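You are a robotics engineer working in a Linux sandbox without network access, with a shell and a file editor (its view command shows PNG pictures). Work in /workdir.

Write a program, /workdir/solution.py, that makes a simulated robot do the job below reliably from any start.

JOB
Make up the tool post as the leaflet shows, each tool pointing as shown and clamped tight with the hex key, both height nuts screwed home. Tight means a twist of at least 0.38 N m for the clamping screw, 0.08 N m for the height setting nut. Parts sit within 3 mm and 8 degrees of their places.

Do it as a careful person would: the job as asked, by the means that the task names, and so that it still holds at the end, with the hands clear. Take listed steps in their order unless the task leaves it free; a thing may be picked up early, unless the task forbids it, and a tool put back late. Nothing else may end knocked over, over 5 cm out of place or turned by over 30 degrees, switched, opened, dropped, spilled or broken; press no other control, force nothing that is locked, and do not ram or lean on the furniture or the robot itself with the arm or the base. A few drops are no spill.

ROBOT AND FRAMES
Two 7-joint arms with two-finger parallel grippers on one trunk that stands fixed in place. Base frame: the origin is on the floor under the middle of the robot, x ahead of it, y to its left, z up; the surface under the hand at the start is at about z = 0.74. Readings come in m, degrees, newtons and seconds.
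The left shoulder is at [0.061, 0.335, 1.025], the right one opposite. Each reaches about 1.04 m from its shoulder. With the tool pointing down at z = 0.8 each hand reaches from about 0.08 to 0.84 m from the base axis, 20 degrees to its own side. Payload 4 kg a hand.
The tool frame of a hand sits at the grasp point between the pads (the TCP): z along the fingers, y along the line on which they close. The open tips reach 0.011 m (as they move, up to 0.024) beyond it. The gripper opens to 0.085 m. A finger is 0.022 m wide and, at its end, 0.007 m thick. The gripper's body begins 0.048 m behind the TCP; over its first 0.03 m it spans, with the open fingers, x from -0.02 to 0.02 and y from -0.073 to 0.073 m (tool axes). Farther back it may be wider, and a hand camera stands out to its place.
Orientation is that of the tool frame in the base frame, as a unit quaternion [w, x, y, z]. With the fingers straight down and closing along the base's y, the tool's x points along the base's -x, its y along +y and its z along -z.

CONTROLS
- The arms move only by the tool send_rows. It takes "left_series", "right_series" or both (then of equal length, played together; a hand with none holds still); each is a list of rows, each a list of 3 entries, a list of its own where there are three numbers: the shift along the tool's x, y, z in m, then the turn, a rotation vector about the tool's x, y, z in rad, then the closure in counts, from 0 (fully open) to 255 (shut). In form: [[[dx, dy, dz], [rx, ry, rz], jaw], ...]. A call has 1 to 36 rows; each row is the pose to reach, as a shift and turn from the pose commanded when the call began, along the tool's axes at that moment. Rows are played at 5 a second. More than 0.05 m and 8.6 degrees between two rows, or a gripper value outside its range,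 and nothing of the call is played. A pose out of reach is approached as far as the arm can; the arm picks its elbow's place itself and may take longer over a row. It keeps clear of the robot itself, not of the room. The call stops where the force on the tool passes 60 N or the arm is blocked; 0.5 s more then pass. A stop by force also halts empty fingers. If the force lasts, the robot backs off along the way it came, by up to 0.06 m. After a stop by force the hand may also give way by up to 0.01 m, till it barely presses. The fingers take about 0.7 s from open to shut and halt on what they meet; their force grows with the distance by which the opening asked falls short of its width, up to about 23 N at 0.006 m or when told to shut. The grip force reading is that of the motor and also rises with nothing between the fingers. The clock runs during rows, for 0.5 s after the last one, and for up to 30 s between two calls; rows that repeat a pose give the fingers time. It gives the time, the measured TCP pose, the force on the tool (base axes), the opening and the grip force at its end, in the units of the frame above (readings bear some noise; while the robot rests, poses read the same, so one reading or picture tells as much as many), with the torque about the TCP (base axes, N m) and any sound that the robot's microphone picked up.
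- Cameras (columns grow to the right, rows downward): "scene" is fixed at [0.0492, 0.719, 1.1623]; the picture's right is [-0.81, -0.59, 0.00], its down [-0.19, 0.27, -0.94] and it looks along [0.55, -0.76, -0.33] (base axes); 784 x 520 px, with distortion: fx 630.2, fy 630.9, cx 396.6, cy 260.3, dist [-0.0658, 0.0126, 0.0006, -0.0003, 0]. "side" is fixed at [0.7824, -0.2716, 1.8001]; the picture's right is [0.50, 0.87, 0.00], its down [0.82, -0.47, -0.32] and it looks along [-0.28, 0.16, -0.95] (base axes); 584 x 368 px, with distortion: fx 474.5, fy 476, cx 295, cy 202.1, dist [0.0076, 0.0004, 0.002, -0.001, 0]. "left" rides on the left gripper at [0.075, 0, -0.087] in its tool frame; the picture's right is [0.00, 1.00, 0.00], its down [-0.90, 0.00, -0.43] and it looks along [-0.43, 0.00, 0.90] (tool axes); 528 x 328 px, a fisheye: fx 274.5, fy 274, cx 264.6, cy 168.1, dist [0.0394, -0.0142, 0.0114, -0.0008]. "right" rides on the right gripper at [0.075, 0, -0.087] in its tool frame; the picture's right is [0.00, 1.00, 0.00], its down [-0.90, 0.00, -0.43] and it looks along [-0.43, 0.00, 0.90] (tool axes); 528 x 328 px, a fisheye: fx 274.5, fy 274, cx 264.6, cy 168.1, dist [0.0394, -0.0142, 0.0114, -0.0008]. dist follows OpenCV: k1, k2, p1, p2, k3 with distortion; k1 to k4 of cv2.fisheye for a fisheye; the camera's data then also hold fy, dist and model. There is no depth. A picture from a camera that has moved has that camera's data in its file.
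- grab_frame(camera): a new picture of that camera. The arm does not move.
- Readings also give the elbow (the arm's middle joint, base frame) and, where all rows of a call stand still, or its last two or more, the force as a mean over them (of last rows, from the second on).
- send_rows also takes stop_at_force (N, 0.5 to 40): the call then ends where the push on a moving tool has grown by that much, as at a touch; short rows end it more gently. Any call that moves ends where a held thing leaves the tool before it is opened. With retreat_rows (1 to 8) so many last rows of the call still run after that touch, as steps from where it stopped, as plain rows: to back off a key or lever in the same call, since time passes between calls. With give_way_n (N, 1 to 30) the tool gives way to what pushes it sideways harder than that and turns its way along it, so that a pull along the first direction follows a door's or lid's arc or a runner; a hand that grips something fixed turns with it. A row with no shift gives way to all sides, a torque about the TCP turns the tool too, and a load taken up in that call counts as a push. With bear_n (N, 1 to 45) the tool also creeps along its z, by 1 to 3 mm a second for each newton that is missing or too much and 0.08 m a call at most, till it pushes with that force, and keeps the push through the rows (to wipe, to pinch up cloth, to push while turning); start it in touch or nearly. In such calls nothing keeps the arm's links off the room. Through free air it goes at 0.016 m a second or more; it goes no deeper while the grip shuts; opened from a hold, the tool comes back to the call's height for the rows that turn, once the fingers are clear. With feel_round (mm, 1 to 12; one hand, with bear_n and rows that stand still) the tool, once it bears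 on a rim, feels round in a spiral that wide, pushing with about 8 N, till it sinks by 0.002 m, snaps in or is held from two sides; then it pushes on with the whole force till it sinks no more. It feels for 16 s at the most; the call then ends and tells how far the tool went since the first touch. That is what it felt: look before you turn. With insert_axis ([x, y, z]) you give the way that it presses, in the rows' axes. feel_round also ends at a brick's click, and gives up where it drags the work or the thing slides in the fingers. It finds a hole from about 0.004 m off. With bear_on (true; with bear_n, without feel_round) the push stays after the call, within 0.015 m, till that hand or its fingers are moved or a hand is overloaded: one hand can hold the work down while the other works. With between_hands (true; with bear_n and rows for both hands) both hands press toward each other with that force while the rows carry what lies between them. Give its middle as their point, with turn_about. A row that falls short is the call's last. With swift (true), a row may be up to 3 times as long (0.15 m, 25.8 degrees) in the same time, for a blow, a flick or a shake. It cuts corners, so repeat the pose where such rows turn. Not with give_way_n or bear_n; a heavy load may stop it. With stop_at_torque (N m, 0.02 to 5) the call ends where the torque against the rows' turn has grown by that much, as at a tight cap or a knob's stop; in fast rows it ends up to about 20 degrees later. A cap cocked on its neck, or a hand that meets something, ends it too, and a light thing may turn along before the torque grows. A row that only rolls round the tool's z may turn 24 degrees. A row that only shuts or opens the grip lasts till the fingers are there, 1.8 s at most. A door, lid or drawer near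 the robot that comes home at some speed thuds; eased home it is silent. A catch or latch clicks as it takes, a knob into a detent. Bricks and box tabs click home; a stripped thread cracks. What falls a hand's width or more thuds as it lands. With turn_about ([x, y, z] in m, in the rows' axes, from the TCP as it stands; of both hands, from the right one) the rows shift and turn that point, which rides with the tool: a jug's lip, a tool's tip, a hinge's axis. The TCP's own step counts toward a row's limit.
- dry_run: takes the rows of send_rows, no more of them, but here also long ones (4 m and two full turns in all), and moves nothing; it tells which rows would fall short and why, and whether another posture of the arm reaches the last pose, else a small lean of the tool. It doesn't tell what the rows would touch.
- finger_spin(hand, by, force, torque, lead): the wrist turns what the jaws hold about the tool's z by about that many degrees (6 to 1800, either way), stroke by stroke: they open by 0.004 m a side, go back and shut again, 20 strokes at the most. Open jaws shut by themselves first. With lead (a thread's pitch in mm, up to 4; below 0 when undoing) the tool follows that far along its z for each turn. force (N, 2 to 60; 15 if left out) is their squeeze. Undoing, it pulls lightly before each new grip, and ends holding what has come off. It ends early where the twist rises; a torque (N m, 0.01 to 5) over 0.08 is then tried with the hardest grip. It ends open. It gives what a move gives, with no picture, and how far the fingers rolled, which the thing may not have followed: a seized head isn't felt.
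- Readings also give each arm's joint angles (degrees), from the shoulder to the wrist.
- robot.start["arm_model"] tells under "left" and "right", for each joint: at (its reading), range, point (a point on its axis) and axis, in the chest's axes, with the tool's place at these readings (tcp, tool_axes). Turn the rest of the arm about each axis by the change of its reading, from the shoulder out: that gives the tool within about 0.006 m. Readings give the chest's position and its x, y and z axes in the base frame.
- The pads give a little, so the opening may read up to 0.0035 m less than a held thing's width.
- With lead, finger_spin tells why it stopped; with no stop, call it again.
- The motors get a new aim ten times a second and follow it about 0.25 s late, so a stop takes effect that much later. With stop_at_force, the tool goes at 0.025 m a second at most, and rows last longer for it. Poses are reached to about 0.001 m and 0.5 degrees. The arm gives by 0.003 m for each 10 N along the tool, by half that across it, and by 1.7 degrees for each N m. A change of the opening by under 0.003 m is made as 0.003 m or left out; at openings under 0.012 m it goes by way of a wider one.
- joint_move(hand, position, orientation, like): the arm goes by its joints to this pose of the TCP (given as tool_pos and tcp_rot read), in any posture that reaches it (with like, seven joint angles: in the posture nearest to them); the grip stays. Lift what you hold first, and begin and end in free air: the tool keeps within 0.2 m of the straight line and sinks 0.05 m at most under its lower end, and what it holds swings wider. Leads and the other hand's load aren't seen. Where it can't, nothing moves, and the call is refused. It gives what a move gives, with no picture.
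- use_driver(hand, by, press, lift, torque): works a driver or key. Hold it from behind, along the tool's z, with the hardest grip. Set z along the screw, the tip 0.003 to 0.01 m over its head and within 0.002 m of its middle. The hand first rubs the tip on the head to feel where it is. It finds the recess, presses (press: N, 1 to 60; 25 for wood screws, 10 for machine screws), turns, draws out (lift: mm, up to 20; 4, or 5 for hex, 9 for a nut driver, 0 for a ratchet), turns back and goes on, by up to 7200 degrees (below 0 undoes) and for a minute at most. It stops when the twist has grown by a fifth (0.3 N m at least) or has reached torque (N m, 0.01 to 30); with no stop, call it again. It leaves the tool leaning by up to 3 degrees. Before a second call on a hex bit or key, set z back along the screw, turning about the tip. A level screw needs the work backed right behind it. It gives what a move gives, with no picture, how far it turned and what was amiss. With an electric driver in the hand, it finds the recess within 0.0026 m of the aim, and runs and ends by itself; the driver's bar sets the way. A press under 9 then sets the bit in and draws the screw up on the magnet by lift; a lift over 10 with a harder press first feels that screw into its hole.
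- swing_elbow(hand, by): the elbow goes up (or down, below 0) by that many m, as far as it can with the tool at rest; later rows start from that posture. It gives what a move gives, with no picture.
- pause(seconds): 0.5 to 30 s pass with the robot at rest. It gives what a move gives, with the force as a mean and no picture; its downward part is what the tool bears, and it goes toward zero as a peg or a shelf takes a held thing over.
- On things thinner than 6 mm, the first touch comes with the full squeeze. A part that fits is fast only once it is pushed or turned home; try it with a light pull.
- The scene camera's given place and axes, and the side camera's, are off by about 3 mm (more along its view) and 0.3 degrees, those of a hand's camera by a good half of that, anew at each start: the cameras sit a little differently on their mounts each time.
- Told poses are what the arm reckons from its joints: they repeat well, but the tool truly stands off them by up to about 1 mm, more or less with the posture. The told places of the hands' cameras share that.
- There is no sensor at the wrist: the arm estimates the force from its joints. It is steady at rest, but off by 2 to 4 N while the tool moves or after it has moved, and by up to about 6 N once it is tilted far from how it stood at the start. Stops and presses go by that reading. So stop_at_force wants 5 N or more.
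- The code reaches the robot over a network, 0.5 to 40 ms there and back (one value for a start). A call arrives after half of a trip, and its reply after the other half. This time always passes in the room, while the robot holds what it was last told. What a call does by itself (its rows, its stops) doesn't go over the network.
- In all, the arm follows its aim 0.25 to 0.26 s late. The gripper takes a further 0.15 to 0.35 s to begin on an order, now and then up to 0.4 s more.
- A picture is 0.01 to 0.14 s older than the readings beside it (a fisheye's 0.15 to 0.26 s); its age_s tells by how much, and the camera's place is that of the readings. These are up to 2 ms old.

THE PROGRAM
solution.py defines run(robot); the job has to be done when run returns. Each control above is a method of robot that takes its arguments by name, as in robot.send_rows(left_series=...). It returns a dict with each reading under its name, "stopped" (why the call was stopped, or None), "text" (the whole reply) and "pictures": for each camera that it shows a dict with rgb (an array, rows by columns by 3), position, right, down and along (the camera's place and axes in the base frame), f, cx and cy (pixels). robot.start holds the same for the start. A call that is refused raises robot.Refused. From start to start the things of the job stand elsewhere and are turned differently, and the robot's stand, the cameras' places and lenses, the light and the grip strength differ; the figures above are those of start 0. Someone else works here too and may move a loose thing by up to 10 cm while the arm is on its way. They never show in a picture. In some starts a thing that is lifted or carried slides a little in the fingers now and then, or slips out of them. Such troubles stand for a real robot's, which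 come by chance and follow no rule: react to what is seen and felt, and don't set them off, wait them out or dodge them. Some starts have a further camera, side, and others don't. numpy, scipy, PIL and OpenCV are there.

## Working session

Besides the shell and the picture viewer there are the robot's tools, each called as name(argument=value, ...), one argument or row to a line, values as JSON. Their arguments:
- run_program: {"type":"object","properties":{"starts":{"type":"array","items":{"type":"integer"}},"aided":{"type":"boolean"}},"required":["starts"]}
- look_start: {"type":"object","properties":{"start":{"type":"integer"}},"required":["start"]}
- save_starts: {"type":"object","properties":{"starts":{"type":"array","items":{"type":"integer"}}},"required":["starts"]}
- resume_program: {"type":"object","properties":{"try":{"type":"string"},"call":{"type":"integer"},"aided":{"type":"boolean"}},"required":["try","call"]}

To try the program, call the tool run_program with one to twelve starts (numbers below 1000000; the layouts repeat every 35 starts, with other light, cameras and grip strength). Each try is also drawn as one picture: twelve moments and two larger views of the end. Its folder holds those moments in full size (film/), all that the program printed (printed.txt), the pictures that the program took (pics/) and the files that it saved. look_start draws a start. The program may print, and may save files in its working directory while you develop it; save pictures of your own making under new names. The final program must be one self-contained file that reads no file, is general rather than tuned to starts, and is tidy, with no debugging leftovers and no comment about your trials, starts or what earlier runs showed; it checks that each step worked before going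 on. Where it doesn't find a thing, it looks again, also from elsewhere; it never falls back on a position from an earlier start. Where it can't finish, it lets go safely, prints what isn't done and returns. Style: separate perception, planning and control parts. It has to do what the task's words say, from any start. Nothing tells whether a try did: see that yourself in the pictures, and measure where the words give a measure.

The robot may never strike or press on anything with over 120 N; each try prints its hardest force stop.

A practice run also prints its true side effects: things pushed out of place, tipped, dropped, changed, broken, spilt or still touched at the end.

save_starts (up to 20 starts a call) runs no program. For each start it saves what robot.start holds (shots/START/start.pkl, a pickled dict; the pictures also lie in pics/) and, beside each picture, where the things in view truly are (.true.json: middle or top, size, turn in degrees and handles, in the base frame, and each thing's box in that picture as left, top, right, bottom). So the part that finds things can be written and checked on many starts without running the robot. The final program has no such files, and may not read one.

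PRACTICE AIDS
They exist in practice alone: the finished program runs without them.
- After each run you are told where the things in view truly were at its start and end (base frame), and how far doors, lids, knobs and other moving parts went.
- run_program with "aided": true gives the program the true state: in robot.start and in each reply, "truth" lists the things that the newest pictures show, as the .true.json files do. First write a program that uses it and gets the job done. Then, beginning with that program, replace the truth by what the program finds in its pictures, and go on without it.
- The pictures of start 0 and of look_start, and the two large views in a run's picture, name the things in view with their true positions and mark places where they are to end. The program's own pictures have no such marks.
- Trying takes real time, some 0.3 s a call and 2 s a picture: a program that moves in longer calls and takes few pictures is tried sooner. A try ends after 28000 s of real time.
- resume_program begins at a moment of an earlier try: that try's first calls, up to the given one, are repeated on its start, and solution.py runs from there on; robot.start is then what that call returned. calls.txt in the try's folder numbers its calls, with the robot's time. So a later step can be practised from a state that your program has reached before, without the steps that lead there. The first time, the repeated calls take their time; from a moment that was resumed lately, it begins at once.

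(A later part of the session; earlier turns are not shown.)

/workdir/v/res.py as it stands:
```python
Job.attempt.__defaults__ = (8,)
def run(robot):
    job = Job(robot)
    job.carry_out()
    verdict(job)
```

```bash
cd /workdir && ls && cat build.sh f.sh fi.sh && wc -l src/* solution.py && free -m
```

```text
__pycache__
build.sh
ctx.py
data.py
dev.py
devhooks.py
e1.py
e2.py
e3.py
e4.py
e5.py
e6.py
e7.py
e8.py
ed.py
ev.sh
exp.py
exp2.py
f.sh
fi.sh
inject.py
k.sh
mont.py
mountL0.pkl
mounts.pkl
p1.py
p2.py
p2.sh
p3.py
p4.py
p5.py
p6.py
p7.py
pics
pk.py
pr.sh
r.sh
runs
shapefit.py
shapes_dev.py
shots
solution.py
src
start0
t1.py
t10.py
t11.py
t12.py
t13.py
t2.py
t20.py
t21.py
t22.py
t23.py
t24.py
t3.py
t30.py
t31.py
t32.py
t33.py
t34.py
t35.py
t36.py
t4.py
t40.py
t41.py
t42.py
t43.py
t44.py
t45.py
t46.py
t47.py
t48.py
t49.py
t5.py
t50.py
t51.py
t52.py
t53.py
t54.py
t55.py
t6.py
t60.py
t61.py
t62.py
t7.py
t70.py
t71.py
t72.py
t73.py
t74.py
t75.py
t76.py
t77.py
t78.py
t79.py
t8.py
t80.py
t9.py
v
xh.py
#!/bin/bash
# usage: build.sh dev [exp files]  -> development solution.py ; build.sh -> final
cd /workdir
if [ -n "$1" ]; then shift; cat src/[0-9]*.py devhooks.py "$@" > solution.py
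else cat src/[0-9]*.py | grep -v -E '^\s*note\(|# dev$' > solution.py; fi
python3 -m py_compile solution.py && wc -l solution.py
#!/bin/bash
# usage: f.sh [tries] -> dev build of the whole job
cd /workdir; printf 'Job.attempt.__defaults__ = (%s,)\ndef run(robot):\n    job = Job(robot)\n    job.carry_out()\n    verdict(job)\n' "${1:-4}" > v/res.py; ./build.sh dev v/res.py
#!/bin/bash
cd /workdir; ./f.sh ${1:-6} >/dev/null; ./build.sh dev inject.py v/res.py
   101 src/00_head.py
   143 src/10_solids.py
   107 src/12_shapes.py
   246 src/20_view.py
    23 src/25_coarse.py
   184 src/27_relief.py
   362 src/30_parts.py
    89 src/32_key.py
   115 src/35_world.py
    72 src/40_reach.py
   112 src/42_terrain.py
    71 src/44_grasps.py
   276 src/46_plan.py
   167 src/60_arm.py
   225 src/70_crew.py
   192 src/72_handling.py
   347 src/80_fitting.py
   171 src/84_key.py
    97 src/86_shove.py
    72 src/90_job.py
    80 src/base0.py
    50 src/cam.py
  3350 solution.py
  6652 total
               total        used        free      shared  buff/cache   available
Mem:            3984         365        3381          13         486        3618
Swap:              0           0           0
```

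```bash
cd /workdir && cat inject.py && ./fi.sh 8 && cp -r src v/src_051
```

```text
# Practice only: let go of a part on purpose now and then, to exercise the recovery.
_rng = np.random.default_rng()
DROP = {'t': None, 'key': int(_rng.choice(5, p=[0.12, 0.22, 0.22, 0.22, 0.22])), 'pick': int(_rng.integers(1, 17)), 'keys': 0, 'picks': 0}
_pick, _withdraw, _call2 = Job.pick, Job.withdraw_key, Arm.call
def _arm_drop(job, lo, hi): DROP['t'] = job.arms[0].readings['t'] + _rng.uniform(lo, hi)
def pick(self, arm, part, grasp):
    _pick(self, arm, part, grasp)
    if part.kind is KEYS:
        if DROP['key'] == 0: DROP['key'] = -1; _arm_drop(self, 0, 6)
    else:
        DROP['picks'] += 1
        if DROP['picks'] == DROP['pick']: _arm_drop(self, 0, 6)
def withdraw_key(self, arm, key, axis):
    _withdraw(self, arm, key, axis); DROP['keys'] += 1
    if DROP['keys'] == DROP['key']: _arm_drop(self, 0, 5)
def call2(self, control, **a):
    name = self.side + '_series'
    if DROP['t'] is not None and self.held and list(a) == [name] and len(a[name]) > 1 and a[name][0][2] == SHUT:
        k = max(0, int((DROP['t'] - self.readings['t']) / 0.2))
        if k < len(a[name]):
            DROP['t'] = None; part, self.held = self.held, None
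            rows = a[name][:k] + [[r[0], r[1], jaw_for(self.width + 0.01)] for r in (a[name][k:] + a[name][-1:] * 3)[:3]]
            _call2(self, control, **{name: rows[-36:] if len(rows) <= 36 else rows[:36]})
            self.set_jaw(jaw_for(self.width + 0.01)); self.set_jaw(SHUT)
            if self.width > 0.002: self.set_jaw(jaw_for(0.06)); self.move(0.03 * Z); self.set_jaw(SHUT)
            part.T = self.T @ self.grip
            print('INJECTED drop of', part.kind.name, np.round(part.middle, 3).tolist())
            raise Missing(part)
    return _call2(self, control, **a)
Job.pick, Job.withdraw_key, Arm.call = pick, withdraw_key, call2
3350 solution.py
```

run_program(
  starts=[25,26,27,28,29,30,31,32,33,34],
  aided=true,
)

```text
start 25: the program ran to its end; ended at 1508 s after 1126 calls; force stops 0; side effects: none; picture: runs/051_start25/film.png
truly, at the start (base frame, m): locking plunger middle [0.576, -0.261, 0.75], turned -84.0 degrees; cam spindle middle [0.509, -0.244, 0.762], turned -112.0 degrees; spare tool holder middle [0.556, -0.075, 0.768], turned 5.0 degrees; spare turning tool middle [0.441, -0.372, 0.746], turned -15.0 degrees; locking plunger middle [0.722, 0.001, 0.748], turned 149.0 degrees; cam spindle middle [0.58, 0.075, 0.773], turned -90.0 degrees; spare tool holder middle [0.453, 0.105, 0.773], turned -138.0 degrees; spare turning tool middle [0.694, 0.103, 0.755], turned 77.0 degrees; clamping screw middle [0.622, -0.34, 0.754], turned 4.0 degrees; clamping screw middle [0.58, -0.42, 0.765], turned -90.0 degrees; height setting nut middle [0.482, -0.483, 0.755], turned 141.0 degrees; clamping screw middle [0.58, 0.13, 0.765], turned -90.0 degrees; clamping screw middle [0.606, 0.238, 0.745], turned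 156.0 degrees; height setting nut middle [0.844, 0.268, 0.755], turned -87.0 degrees; first holder board middle [0.605, -0.365, 0.759], turned -90.0 degrees; large hex key middle [0.461, -0.074, 0.759], turned -97.0 degrees
truly, at the end (base frame, m): locking plunger middle [0.655, -0.161, 0.793], turned 90.0 degrees; cam spindle middle [0.655, -0.141, 0.81], turned 150.0 degrees; spare tool holder middle [0.655, -0.179, 0.798], turned -90.0 degrees; spare turning tool middle [0.648, -0.187, 0.786], turned -89.0 degrees; locking plunger middle [0.655, -0.079, 0.793], turned -90.0 degrees; cam spindle middle [0.655, -0.099, 0.81], turned 150.0 degrees; spare tool holder middle [0.655, -0.06, 0.798], turned 90.0 degrees; spare turning tool middle [0.664, -0.052, 0.786], turned 92.0 degrees; clamping screw middle [0.622, -0.34, 0.754], turned 4.0 degrees; clamping screw middle [0.58, -0.42, 0.765], turned -90.0 degrees; height setting nut middle [0.482, -0.483, 0.755], turned 141.0 degrees; clamping screw middle [0.621, -0.057, 0.813], turned 178.0 degrees; clamping screw middle [0.606, 0.238, 0.745], turned 156.0 degrees; height setting nut middle [0.844, 0.268, 0.755], turned -87.0 degrees; first holder board middle [0.605, -0.365, 0.759], turned -90.0 degrees
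273 fit the left holder: a holder is not where it should be
423 fit the right tool: a tool is not where it should be
504 INJECTED drop of screw [0.629, -0.052, 0.824]
504 fit the near left screw: a screw is not where it should be
545 fit the near left screw: a screw is not where it should be
640 fit the near left screw: a screw is not where it should be
733 fit the near left screw: a screw is not where it should be
827 fit the near left screw: a screw is not where it should be
921 fit the near left screw: a screw is not where it should be
1014 fit the near left screw: a screw is not where it should be
1107 fit the near left screw: a screw is not where it should be
1113 Not done: fit the near left screw, fit the far left screw, fit the far right screw, fit the near right screw, tighten the near left screw, tighten the
1126 VERDICT ['near left screw [-8.3 -5.9  7. ] turn 0 tilt 81', 'far left screw [-60.3  -5.9   7. ] turn 0 tilt 81', 'far right screw [-60.3 131.1   7. ] turn 0 t wall 1538

start 26: the program ran to its end; ended at 3263 s after 1433 calls; force stops 0; side effects: none; picture: runs/051_start26/film.png
truly, at the start (base frame, m): locking plunger middle [0.539, 0.017, 0.748], turned 116.0 degrees; cam spindle middle [0.696, -0.201, 0.762], turned 41.0 degrees; spare tool holder middle [0.444, -0.325, 0.768], turned -130.0 degrees; spare turning tool middle [0.755, -0.369, 0.746], turned -143.0 degrees; locking plunger middle [0.734, 0.047, 0.748], turned -116.0 degrees; cam spindle middle [0.593, 0.138, 0.773], turned 135.0 degrees; spare tool holder middle [0.472, 0.198, 0.774], turned 45.0 degrees; spare turning tool middle [0.642, 0.074, 0.746], turned 91.0 degrees; clamping screw middle [0.578, -0.296, 0.754], turned 60.0 degrees; clamping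 screw middle [0.582, -0.428, 0.745], turned 141.0 degrees; height setting nut middle [0.423, -0.232, 0.755], turned 130.0 degrees; clamping screw middle [0.634, 0.158, 0.754], turned 156.0 degrees; clamping screw middle [0.586, 0.194, 0.754], turned -85.0 degrees; height setting nut middle [0.518, 0.332, 0.755], turned -77.0 degrees; large hex key middle [0.46, -0.114, 0.759], turned -107.0 degrees; first holder board middle [0.605, -0.315, 0.759], turned -90.0 degrees
truly, at the end (base frame, m): locking plunger middle [0.642, -0.111, 0.793], turned -91.0 degrees; cam spindle middle [0.642, -0.09, 0.81], turned 149.0 degrees; spare tool holder middle [0.642, -0.13, 0.798], turned -90.0 degrees; spare turning tool middle [0.65, -0.003, 0.786], turned 88.0 degrees; locking plunger middle [0.643, -0.029, 0.793], turned 89.0 degrees; cam spindle middle [0.643, -0.048, 0.81], turned -151.0 degrees; spare tool holder middle [0.643, -0.009, 0.798], turned 88.0 degrees; spare turning tool middle [0.633, -0.137, 0.786], turned -90.0 degrees; clamping screw middle [0.616, -0.138, 0.806], turned -46.0 degrees; clamping screw middle [0.667, -0.139, 0.806], turned -83.0 degrees; height setting nut middle [0.642, -0.126, 0.832], turned -105.0 degrees; clamping screw middle [0.617, 0.0, 0.806], turned 71.0 degrees; clamping screw middle [0.669, -0.001, 0.806], turned 66.0 degrees; height setting nut middle [0.643, -0.013, 0.832], turned -18.0 degrees; first holder board middle [0.602, -0.316, 0.759], turned -90.0 degrees; yellow duster middle [0.568, -0.795, 0.759], its own corners [[0.672, -0.874, 0.756], [0.605, -0.777, 0.743], [0.565, -0.638, 0.741], [0.485, -0.883, 0.741]], 35% lying open
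118 INJECTED drop of plunger [0.678, 0.131, 0.829]
118 fit the left plunger: a plunger is not where it should be
349 fit the left tool: a tool is not where it should be
393 fit the left tool: a tool is not where it should be
515 fit the near left screw: a screw is not where it should be
663 fit the far right screw: a screw is not where it should be
694 fit the far right screw: a screw is not where it should be
1135 INJECTED drop of key [0.498, -0.003, 0.951]
1135 put the key back: a key is not where it should be
1244 put the key back: a key is not where it should be
1420 The tool post is made up.
1433 VERDICT fine wall 2910

start 27: the program ran to its end; ended at 835 s after 556 calls; force stops 0; side effects: none; picture: runs/051_start27/film.png
truly, at the start (base frame, m): locking plunger middle [0.61, 0.099, 0.748], turned 27.0 degrees; cam spindle middle [0.792, -0.07, 0.762], turned -175.0 degrees; spare tool holder middle [0.712, -0.084, 0.777], turned -82.0 degrees; spare turning tool middle [0.779, -0.237, 0.753], turned -180.0 degrees; locking plunger middle [0.498, 0.329, 0.748], turned -5.0 degrees; cam spindle middle [0.643, 0.291, 0.772], turned -143.0 degrees; spare tool holder middle [0.785, 0.503, 0.768], turned 115.0 degrees; spare turning tool middle [0.533, 0.182, 0.746], turned 118.0 degrees; clamping screw middle [0.684, -0.135, 0.754], turned -18.0 degrees; clamping screw middle [0.607, -0.268, 0.745], turned 173.0 degrees; height setting nut middle [0.667, -0.319, 0.755], turned -127.0 degrees; clamping screw middle [0.682, 0.298, 0.754], turned 126.0 degrees; clamping screw middle [0.619, 0.398, 0.754], turned 63.0 degrees; height setting nut middle [0.629, 0.508, 0.755], turned -50.0 degrees; large hex key middle [0.53, 0.08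, 0.759], turned -90.0 degrees; hex key rest middle [0.53, 0.08, 0.748], turned -90.0 degrees
truly, at the end (base frame, m): locking plunger middle [0.702, 0.124, 0.793], turned -89.0 degrees; cam spindle middle [0.703, 0.063, 0.81], turned -89.0 degrees; spare tool holder middle [0.712, -0.084, 0.777], turned -82.0 degrees; spare turning tool middle [0.779, -0.237, 0.753], turned -180.0 degrees; cam spindle middle [0.703, 0.104, 0.81], turned 91.0 degrees; spare tool holder middle [0.702, 0.143, 0.798], turned 91.0 degrees; spare turning tool middle [0.533, 0.182, 0.746], turned 118.0 degrees; clamping screw middle [0.684, -0.135, 0.754], turned -18.0 degrees; clamping screw middle [0.607, -0.268, 0.745], turned 173.0 degrees; height setting nut middle [0.667, -0.319, 0.755], turned -127.0 degrees; clamping screw middle [0.67, 0.292, 0.754], turned 129.0 degrees; clamping screw middle [0.619, 0.398, 0.754], turned 63.0 degrees; height setting nut middle [0.629, 0.508, 0.755], turned -50.0 degrees; yellow duster middle [0.618, -0.645, 0.759], its own corners [[0.721, -0.725, 0.756], [0.654, -0.627, 0.743], [0.615, -0.489, 0.741], [0.535, -0.734, 0.741]], 35% lying open; second holder board middle [0.655, 0.325, 0.759], turned -90.0 degrees
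127 fit the left plunger: a plunger is not where it should be
305 INJECTED drop of holder [0.709, 0.305, 0.876]
305 fit the left holder: a holder is not where it should be
407 fit the left holder: the holder did not get into the right grasp
429 fit the left holder: the holder has not slid home
436 fit the left holder: the holder has not slid home
495 fit the left holder: the holder has not slid home
501 fit the left holder: the holder has not slid home
508 fit the left holder: the holder has not slid home
515 fit the left holder: the holder has not slid home
543 Not done: fit the left holder, fit the right holder, fit the left tool, fit the right tool, fit the near left screw, fit the far left screw, fit the f
556 VERDICT ['right holder [   6.4 -107.1  -20.8] turn 7 tilt 0', 'left tool [ -8.  -67.2  -4.5] turn 179 tilt 0', 'right tool [ 8.  67.2 -4.5] turn 0 tilt 0', 'n wall 986

start 28: the program ran to its end; ended at 2282 s after 1235 calls; force stops 0; side effects: none; picture: runs/051_start28/film.png
truly, at the start (base frame, m): locking plunger middle [0.699, -0.52, 0.748], turned 77.0 degrees; cam spindle middle [0.685, 0.0, 0.762], turned 23.0 degrees; spare tool holder middle [0.812, -0.319, 0.777], turned -49.0 degrees; spare turning tool middle [0.793, -0.405, 0.755], turned 106.0 degrees; locking plunger middle [0.636, 0.165, 0.757], turned 6.0 degrees; cam spindle middle [0.723, 0.098, 0.771], turned 162.0 degrees; spare tool holder middle [0.59, -0.238, 0.768], turned -86.0 degrees; spare turning tool middle [0.751, 0.188, 0.755], turned -4.0 degrees; clamping screw middle [0.68, -0.37, 0.765], turned -90.0 degrees; clamping screw middle [0.742, -0.504, 0.745], turned 108.0 degrees; height setting nut middle [0.605, -0.417, 0.764], turned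 7.0 degrees; clamping screw middle [0.68, 0.13, 0.765], turned -90.0 degrees; clamping screw middle [0.698, 0.215, 0.75], turned 136.0 degrees; height setting nut middle [0.553, 0.048, 0.755], turned -124.0 degrees; large hex key middle [0.587, -0.095, 0.759], turned -73.0 degrees; hex key rest middle [0.587, -0.095, 0.748], turned -73.0 degrees
truly, at the end (base frame, m): locking plunger middle [0.748, -0.165, 0.793], turned 89.0 degrees; cam spindle middle [0.748, -0.145, 0.81], turned 28.0 degrees; spare tool holder middle [0.747, -0.184, 0.798], turned -91.0 degrees; spare turning tool middle [0.74, -0.191, 0.786], turned -90.0 degrees; cam spindle middle [0.749, -0.103, 0.81], turned -151.0 degrees; spare tool holder middle [0.749, -0.064, 0.798], turned 89.0 degrees; spare turning tool middle [0.759, -0.057, 0.786], turned 91.0 degrees; clamping screw middle [0.775, -0.056, 0.806], turned -86.0 degrees; clamping screw middle [0.773, -0.193, 0.806], turned -58.0 degrees; height setting nut middle [0.605, -0.417, 0.764], turned 7.0 degrees; clamping screw middle [0.723, -0.056, 0.806], turned 62.0 degrees; clamping screw middle [0.698, 0.215, 0.75], turned 140.0 degrees; height setting nut middle [0.553, 0.048, 0.755], turned -124.0 degrees; first holder board middle [0.705, -0.365, 0.759], turned -90.0 degrees
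260 INJECTED drop of spindle [0.679, -0.141, 0.84]
260 fit the right spindle: a spindle is not where it should be
646 fit the near right screw: no screw is to be seen
714 fit the near right screw: no screw is to be seen
783 fit the near right screw: no screw is to be seen
852 fit the near right screw: no screw is to be seen
974 fit the near right screw: no screw is to be seen
1043 fit the near right screw: no screw is to be seen
1111 fit the near right screw: no screw is to be seen
1179 fit the near right screw: no screw is to be seen
1222 Not done: fit the near right screw, tighten the near left screw, tighten the far left screw, tighten the far right screw, tighten the near right screw
1235 VERDICT ['near right screw [50.8 -0.2 -0.2] turn 0 tilt 0', 'left nut [-198.   113.7  -77. ] turn 0 tilt 0', 'right nut [-140.5 -238.7  -68. ] turn 0 tilt 0'] wall 2030

start 29: the program ran to its end; ended at 3337 s after 1453 calls; force stops 0; side effects: none; picture: runs/051_start29/film.png
truly, at the start (base frame, m): locking plunger middle [0.632, -0.399, 0.748], turned -77.0 degrees; cam spindle middle [0.573, -0.406, 0.762], turned 83.0 degrees; spare tool holder middle [0.518, -0.209, 0.777], turned -1.0 degrees; spare turning tool middle [0.477, -0.321, 0.755], turned -90.0 degrees; locking plunger middle [0.695, 0.283, 0.757], turned 41.0 degrees; cam spindle middle [0.58, 0.175, 0.773], turned -90.0 degrees; spare tool holder middle [0.536, 0.367, 0.768], turned 95.0 degrees; spare turning tool middle [0.683, 0.339, 0.746], turned -111.0 degrees; clamping screw middle [0.609, -0.256, 0.754], turned 146.0 degrees; clamping screw middle [0.57, -0.363, 0.745], turned 137.0 degrees; height setting nut middle [0.748, -0.176, 0.755], turned -82.0 degrees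; clamping screw middle [0.58, 0.23, 0.765], turned -90.0 degrees; clamping screw middle [0.548, 0.249, 0.754], turned -110.0 degrees; height setting nut middle [0.442, 0.178, 0.755], turned 178.0 degrees; tool post block middle [0.655, -0.02, 0.781], turned -90.0 degrees; second holder board middle [0.605, 0.225, 0.759], turned -90.0 degrees
truly, at the end (base frame, m): locking plunger middle [0.65, -0.061, 0.793], turned -92.0 degrees; cam spindle middle [0.651, -0.042, 0.81], turned -32.0 degrees; spare tool holder middle [0.649, -0.081, 0.798], turned -93.0 degrees; spare turning tool middle [0.641, -0.087, 0.786], turned -93.0 degrees; locking plunger middle [0.653, 0.02, 0.793], turned 88.0 degrees; cam spindle middle [0.652, 0.0, 0.81], turned 27.0 degrees; spare tool holder middle [0.654, 0.04, 0.798], turned 87.0 degrees; spare turning tool middle [0.662, 0.047, 0.786], turned 87.0 degrees; clamping screw middle [0.675, -0.09, 0.806], turned -78.0 degrees; clamping screw middle [0.623, -0.088, 0.806], turned -85.0 degrees; height setting nut middle [0.649, -0.077, 0.832], turned 98.0 degrees; clamping screw middle [0.629, 0.049, 0.806], turned -106.0 degrees; clamping screw middle [0.681, 0.047, 0.806], turned 101.0 degrees; height setting nut middle [0.654, 0.036, 0.832], turned 16.0 degrees; yellow duster middle [0.568, -0.745, 0.759], its own corners [[0.672, -0.824, 0.756], [0.605, -0.727, 0.743], [0.565, -0.588, 0.741], [0.485, -0.833, 0.741]], 35% lying open; first holder board middle [0.595, -0.25, 0.759], turned -94.0 degrees
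178 INJECTED drop of spindle [0.588, 0.148, 0.872]
178 fit the left spindle: a spindle is not where it should be
818 tighten the far right screw: a key is not where it should be
941 INJECTED drop of key [0.634, -0.123, 0.872]
941 tighten the near right screw: a key is not where it should be
1002 tighten the near right screw: a key is not where it should be
1036 tighten the near right screw: a key is not where it should be
1071 tighten the near right screw: the fingers did not get hold of the key
1243 tighten the near right screw: the key did not get the screw tight
1440 The tool post is made up.
1453 VERDICT fine wall 3099

start 30: the program ran to its end; ended at 3149 s after 1374 calls; force stops 0; side effects: none; picture: runs/051_start30/film.png
truly, at the start (base frame, m): locking plunger middle [0.515, 0.028, 0.748], turned 69.0 degrees; cam spindle middle [0.475, -0.343, 0.771], turned -114.0 degrees; spare tool holder middle [0.64, -0.222, 0.777], turned -122.0 degrees; spare turning tool middle [0.61, -0.374, 0.746], turned 88.0 degrees; locking plunger middle [0.509, 0.355, 0.748], turned 69.0 degrees; cam spindle middle [0.53, 0.175, 0.773], turned -90.0 degrees; spare tool holder middle [0.431, 0.171, 0.776], turned 134.0 degrees; spare turning tool middle [0.694, 0.299, 0.746], turned -5.0 degrees; clamping screw middle [0.545, -0.268, 0.765], turned -89.0 degrees; clamping screw middle [0.546, -0.318, 0.765], turned -89.0 degrees; height setting nut middle [0.405, -0.179, 0.755], turned -42.0 degrees; clamping screw middle [0.565, 0.23, 0.754], turned -161.0 degrees; clamping screw middle [0.483, 0.321, 0.745], turned 88.0 degrees; height setting nut middle [0.583, 0.296, 0.764], turned -97.0 degrees; first holder board middle [0.57, -0.263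, 0.759], turned -89.0 degrees; large hex key middle [0.412, -0.04, 0.759], turned -70.0 degrees
truly, at the end (base frame, m): locking plunger middle [0.606, -0.06, 0.793], turned 90.0 degrees; cam spindle middle [0.605, -0.04, 0.81], turned 149.0 degrees; spare tool holder middle [0.605, -0.08, 0.798], turned -91.0 degrees; spare turning tool middle [0.598, -0.086, 0.786], turned -91.0 degrees; locking plunger middle [0.605, 0.021, 0.793], turned 90.0 degrees; cam spindle middle [0.605, 0.002, 0.81], turned 30.0 degrees; spare tool holder middle [0.605, 0.041, 0.798], turned 89.0 degrees; spare turning tool middle [0.615, 0.048, 0.786], turned 90.0 degrees; clamping screw middle [0.631, -0.089, 0.806], turned -89.0 degrees; clamping screw middle [0.579, -0.088, 0.806], turned 29.0 degrees; height setting nut middle [0.605, -0.076, 0.832], turned 96.0 degrees; clamping screw middle [0.58, 0.05, 0.806], turned 42.0 degrees; clamping screw middle [0.632, 0.049, 0.806], turned -135.0 degrees; height setting nut middle [0.605, 0.037, 0.832], turned -14.0 degrees; yellow duster middle [0.518, -0.745, 0.759], its own corners [[0.622, -0.824, 0.756], [0.555, -0.727, 0.743], [0.515, -0.589, 0.741], [0.435, -0.833, 0.741]], 35% lying open; first holder board middle [0.571, -0.262, 0.759], turned -89.0 degrees
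481 fit the far left screw: a screw is not where it should be
514 fit the far left screw: a screw is not where it should be
599 fit the far left screw: a screw is not where it should be
642 INJECTED drop of screw [0.583, 0.376, 0.826]
642 fit the far left screw: a screw is not where it should be
881 tighten the near left screw: the key did not get into the screw
937 INJECTED drop of key [0.612, 0.017, 0.872]
937 tighten the far left screw: a key is not where it should be
974 tighten the far left screw: a key is not where it should be
1361 The tool post is made up.
1374 VERDICT fine wall 2942

start 31: the program ran to its end; ended at 3378 s after 1188 calls; force stops 0; side effects: none; picture: runs/051_start31/film.png
truly, at the start (base frame, m): locking plunger middle [0.65, -0.529, 0.748], turned 39.0 degrees; cam spindle middle [0.518, -0.263, 0.771], turned -107.0 degrees; spare tool holder middle [0.505, -0.407, 0.776], turned -152.0 degrees; spare turning tool middle [0.661, -0.366, 0.755], turned -171.0 degrees; locking plunger middle [0.43, 0.186, 0.748], turned -81.0 degrees; cam spindle middle [0.58, 0.125, 0.773], turned -90.0 degrees; spare tool holder middle [0.459, 0.11, 0.773], turned -49.0 degrees; spare turning tool middle [0.67, 0.226, 0.755], turned -30.0 degrees; clamping screw middle [0.58, -0.32, 0.765], turned -90.0 degrees; clamping screw middle [0.561, -0.426, 0.745], turned 67.0 degrees; height setting nut middle [0.632, -0.213, 0.759], turned -99.0 degrees; clamping screw middle [0.6, 0.181, 0.754], turned 174.0 degrees; clamping screw middle [0.588, 0.276, 0.745], turned -148.0 degrees; height setting nut middle [0.549, 0.041, 0.755], turned 48.0 degrees; first holder board middle [0.605, -0.315, 0.759], turned -90.0 degrees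; large hex key middle [0.472, -0.097, 0.759], turned -111.0 degrees
truly, at the end (base frame, m): locking plunger middle [0.654, -0.111, 0.793], turned 90.0 degrees; cam spindle middle [0.655, -0.091, 0.81], turned -150.0 degrees; spare tool holder middle [0.654, -0.13, 0.798], turned -90.0 degrees; spare turning tool middle [0.646, -0.137, 0.786], turned -90.0 degrees; locking plunger middle [0.655, -0.029, 0.793], turned -90.0 degrees; cam spindle middle [0.655, -0.048, 0.81], turned 149.0 degrees; spare tool holder middle [0.655, -0.01, 0.798], turned 90.0 degrees; spare turning tool middle [0.665, -0.003, 0.786], turned 90.0 degrees; clamping screw middle [0.68, -0.139, 0.806], turned -105.0 degrees; clamping screw middle [0.628, -0.138, 0.806], turned -105.0 degrees; height setting nut middle [0.655, -0.126, 0.832], turned 164.0 degrees; clamping screw middle [0.629, -0.001, 0.806], turned 76.0 degrees; clamping screw middle [0.681, -0.001, 0.806], turned 98.0 degrees; height setting nut middle [0.655, -0.014, 0.832], turned 126.0 degrees; first holder board middle [0.605, -0.315, 0.759], turned -90.0 degrees; yellow duster middle [0.568, -0.795, 0.759], its own corners [[0.672, -0.874, 0.756], [0.605, -0.777, 0.743], [0.565, -0.638, 0.741], [0.485, -0.883, 0.741]], 35% lying open
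495 INJECTED drop of screw [0.68, -0.137, 0.824]
495 fit the far right screw: a screw is not where it should be
709 INJECTED drop of key [0.663, -0.036, 0.872]
709 tighten the far left screw: a key is not where it should be
755 tighten the far left screw: a key is not where it should be
992 tighten the near right screw: the key did not get the screw tight
1175 The tool post is made up.
1188 VERDICT fine wall 2941

start 32: the program ran to its end; ended at 2593 s after 1404 calls; force stops 0; side effects: none; picture: runs/051_start32/film.png
truly, at the start (base frame, m): locking plunger middle [0.557, -0.181, 0.748], turned -174.0 degrees; cam spindle middle [0.682, -0.373, 0.762], turned -174.0 degrees; spare tool holder middle [0.447, -0.286, 0.777], turned -26.0 degrees; spare turning tool middle [0.484, -0.422, 0.752], turned 120.0 degrees; locking plunger middle [0.444, 0.052, 0.748], turned 124.0 degrees; cam spindle middle [0.53, 0.125, 0.773], turned -90.0 degrees; spare tool holder middle [0.394, 0.22, 0.768], turned -179.0 degrees; spare turning tool middle [0.653, 0.258, 0.755], turned 156.0 degrees; clamping screw middle [0.567, -0.302, 0.754], turned 73.0 degrees; clamping screw middle [0.547, -0.403, 0.751], turned -73.0 degrees; height setting nut middle [0.5, -0.187, 0.755], turned 102.0 degrees; clamping screw middle [0.53, 0.18, 0.765], turned -90.0 degrees; clamping screw middle [0.545, 0.239, 0.754], turned -88.0 degrees; height setting nut middle [0.442, 0.124, 0.764], turned -15.0 degrees; second holder board middle [0.555, 0.175, 0.759], turned -90.0 degrees; large hex key middle [0.42, -0.057, 0.759], turned -74.0 degrees
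truly, at the end (base frame, m): locking plunger middle [0.605, -0.111, 0.793], turned -90.0 degrees; cam spindle middle [0.605, -0.091, 0.81], turned -150.0 degrees; spare tool holder middle [0.605, -0.13, 0.798], turned -91.0 degrees; spare turning tool middle [0.596, -0.138, 0.786], turned -91.0 degrees; locking plunger middle [0.605, -0.029, 0.793], turned 90.0 degrees; cam spindle middle [0.605, -0.049, 0.81], turned 150.0 degrees; spare tool holder middle [0.605, -0.01, 0.798], turned 90.0 degrees; spare turning tool middle [0.614, -0.003, 0.786], turned 90.0 degrees; clamping screw middle [0.63, -0.139, 0.806], turned -107.0 degrees; clamping screw middle [0.581, -0.136, 0.813], turned -147.0 degrees; height setting nut middle [0.5, -0.187, 0.755], turned 102.0 degrees; clamping screw middle [0.579, -0.001, 0.806], turned -26.0 degrees; clamping screw middle [0.631, -0.002, 0.806], turned 105.0 degrees; height setting nut middle [0.442, 0.124, 0.764], turned -15.0 degrees; first holder board middle [0.555, -0.315, 0.759], turned -90.0 degrees; yellow duster middle [0.518, -0.795, 0.759], its own corners [[0.622, -0.874, 0.756], [0.555, -0.777, 0.743], [0.515, -0.639, 0.741], [0.435, -0.883, 0.741]], 35% lying open
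569 fit the near right screw: no screw is to be seen
637 fit the near right screw: no screw is to be seen
835 INJECTED drop of key [0.605, -0.026, 0.873]
835 tighten the far left screw: a key is not where it should be
869 tighten the far left screw: a key is not where it should be
1068 tighten the near right screw: the screw is not to be seen
1075 tighten the near right screw: the screw is not to be seen
1143 tighten the near right screw: the screw is not to be seen
1150 tighten the near right screw: the screw is not to be seen
1269 tighten the near right screw: the screw is not to be seen
1276 tighten the near right screw: the screw is not to be seen
1344 tighten the near right screw: the screw is not to be seen
1351 tighten the near right screw: the screw is not to be seen
1391 Not done: tighten the near right screw, put the key back, fit the left nut, fit the right nut, check the left spindle, check the right spindle, put th
1404 VERDICT ['near right screw [2.4 2.3 6.8] turn 0 tilt 81', 'left nut [-104.3 -173.6  -77. ] turn 0 tilt 0', 'right nut [-104.3  -61.6  -77. ] turn 0 tilt 0'] wall 2613

start 33: the program ran to its end; ended at 3111 s after 1237 calls; force stops 0; side effects: none; picture: runs/051_start33/film.png
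truly, at the start (base frame, m): locking plunger middle [0.519, -0.097, 0.748], turned 66.0 degrees; cam spindle middle [0.715, -0.102, 0.762], turned -78.0 degrees; spare tool holder middle [0.735, -0.322, 0.774], turned 176.0 degrees; spare turning tool middle [0.713, -0.235, 0.762], turned -90.0 degrees; locking plunger middle [0.659, 0.143, 0.748], turned -100.0 degrees; cam spindle middle [0.63, 0.225, 0.773], turned -90.0 degrees; spare tool holder middle [0.609, 0.075, 0.768], turned 0.0 degrees; spare turning tool middle [0.531, 0.177, 0.746], turned 153.0 degrees; clamping screw middle [0.63, -0.22, 0.765], turned -90.0 degrees; clamping screw middle [0.619, -0.316, 0.745], turned 149.0 degrees; height setting nut middle [0.489, -0.204, 0.755], turned 28.0 degrees; clamping screw middle [0.63, 0.28, 0.765], turned -90.0 degrees; clamping screw middle [0.64, 0.317, 0.754], turned 70.0 degrees; height setting nut middle [0.901, 0.254, 0.755], turned 35.0 degrees; first holder board middle [0.655, -0.215, 0.759], turned -90.0 degrees; large hex key middle [0.536, 0.049, 0.759], turned -92.0 degrees
truly, at the end (base frame, m): locking plunger middle [0.703, -0.007, 0.793], turned -89.0 degrees; cam spindle middle [0.703, 0.013, 0.81], turned -149.0 degrees; spare tool holder middle [0.704, -0.026, 0.798], turned -89.0 degrees; spare turning tool middle [0.695, -0.033, 0.786], turned -90.0 degrees; locking plunger middle [0.703, 0.075, 0.793], turned -89.0 degrees; cam spindle middle [0.703, 0.055, 0.81], turned -90.0 degrees; spare tool holder middle [0.702, 0.094, 0.798], turned 90.0 degrees; spare turning tool middle [0.711, 0.102, 0.786], turned 90.0 degrees; clamping screw middle [0.678, -0.035, 0.806], turned -105.0 degrees; clamping screw middle [0.73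, -0.035, 0.806], turned -85.0 degrees; height setting nut middle [0.703, -0.023, 0.832], turned 178.0 degrees; clamping screw middle [0.676, 0.103, 0.806], turned -90.0 degrees; clamping screw middle [0.728, 0.102, 0.806], turned 78.0 degrees; height setting nut middle [0.702, 0.09, 0.832], turned 152.0 degrees; yellow duster middle [0.618, -0.695, 0.759], its own corners [[0.722, -0.774, 0.756], [0.655, -0.677, 0.743], [0.615, -0.538, 0.741], [0.535, -0.783, 0.741]], 35% lying open
471 fit the far left screw: a screw is not where it should be
555 INJECTED drop of screw [0.69, -0.037, 0.831]
555 fit the far right screw: a screw is not where it should be
851 INJECTED drop of key [0.577, 0.004, 0.949]
851 tighten the far right screw: a key is not where it should be
1130 fit the right nut: a nut is not where it should be
1224 The tool post is made up.
1237 VERDICT fine wall 3001

start 34: the program ran to its end; ended at 3025 s after 1747 calls; force stops 0; side effects: none; picture: runs/051_start34/film.png
truly, at the start (base frame, m): locking plunger middle [0.609, -0.137, 0.748], turned 135.0 degrees; cam spindle middle [0.797, -0.354, 0.75], turned 108.0 degrees; spare tool holder middle [0.756, -0.196, 0.768], turned -104.0 degrees; spare turning tool middle [0.713, -0.295, 0.755], turned 59.0 degrees; locking plunger middle [0.794, -0.116, 0.748], turned 113.0 degrees; cam spindle middle [0.63, 0.125, 0.773], turned -90.0 degrees; spare tool holder middle [0.79, 0.075, 0.772], turned 177.0 degrees; spare turning tool middle [0.514, 0.164, 0.746], turned -99.0 degrees; clamping screw middle [0.63, -0.32, 0.765], turned -90.0 degrees; clamping screw middle [0.623, -0.426, 0.745], turned -161.0 degrees; height setting nut middle [0.679, -0.447, 0.755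], turned 86.0 degrees; clamping screw middle [0.684, 0.175, 0.754], turned -74.0 degrees; clamping screw middle [0.66, 0.206, 0.754], turned -116.0 degrees; height setting nut middle [0.724, 0.21, 0.764], turned 168.0 degrees; first holder board middle [0.655, -0.315, 0.759], turned -90.0 degrees; large hex key middle [0.51, -0.061, 0.759], turned -96.0 degrees
truly, at the end (base frame, m): locking plunger middle [0.699, -0.034, 0.793], turned -91.0 degrees; cam spindle middle [0.698, -0.096, 0.81], turned 150.0 degrees; spare tool holder middle [0.698, -0.135, 0.798], turned -92.0 degrees; spare turning tool middle [0.69, -0.143, 0.786], turned -90.0 degrees; locking plunger middle [0.698, -0.115, 0.793], turned -91.0 degrees; cam spindle middle [0.699, -0.053, 0.81], turned -91.0 degrees; spare tool holder middle [0.7, -0.015, 0.798], turned 90.0 degrees; spare turning tool middle [0.708, -0.008, 0.786], turned 90.0 degrees; clamping screw middle [0.726, -0.006, 0.806], turned 55.0 degrees; clamping screw middle [0.723, -0.144, 0.806], turned -91.0 degrees; height setting nut middle [0.679, -0.447, 0.755], turned 86.0 degrees; clamping screw middle [0.674, -0.006, 0.806], turned 90.0 degrees; clamping screw middle [0.611, -0.487, 0.745], turned -128.0 degrees; height setting nut middle [0.724, 0.21, 0.764], turned 168.0 degrees; first holder board middle [0.655, -0.315, 0.759], turned -90.0 degrees; yellow duster middle [0.618, -0.795, 0.759], its own corners [[0.722, -0.874, 0.756], [0.655, -0.777, 0.743], [0.615, -0.638, 0.741], [0.535, -0.883, 0.741]], 35% lying open
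89 draw the block within reach: a plunger is not where it should be
157 draw the block within reach: a plunger is not where it should be
317 fit the right spindle: a spindle is not where it should be
389 fit the left holder: a holder is not where it should be
579 INJECTED drop of tool [0.72, -0.341, 0.826]
579 fit the right tool: a tool is not where it should be
704 fit the near left screw: the fingers did not get hold of the screw
720 fit the near left screw: the fingers did not get hold of the screw
744 fit the near left screw: a screw is not where it should be
850 fit the near left screw: a screw is not where it should be
991 fit the far left screw: a screw is not where it should be
1110 fit the near right screw: a screw is not where it should be
1152 fit the near right screw: a screw is not where it should be
1245 fit the near right screw: a screw is not where it should be
1337 fit the near right screw: a screw is not where it should be
1429 fit the near right screw: a screw is not where it should be
1521 fit the near right screw: a screw is not where it should be
1613 fit the near right screw: a screw is not where it should be
1705 fit the near right screw: a screw is not where it should be
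1734 Not done: fit the near right screw, tighten the near left screw, tighten the far left screw, tighten the far right screw, tighten the near right screw
1747 VERDICT ['near right screw [50.9 -0.2 -0.2] turn 0 tilt 0', 'left nut [ 21.2 229.3 -68. ] turn 0 tilt 0', 'right nut [ -15.  -316.2  -77. ] turn 0 tilt 0'] wall 2687
```

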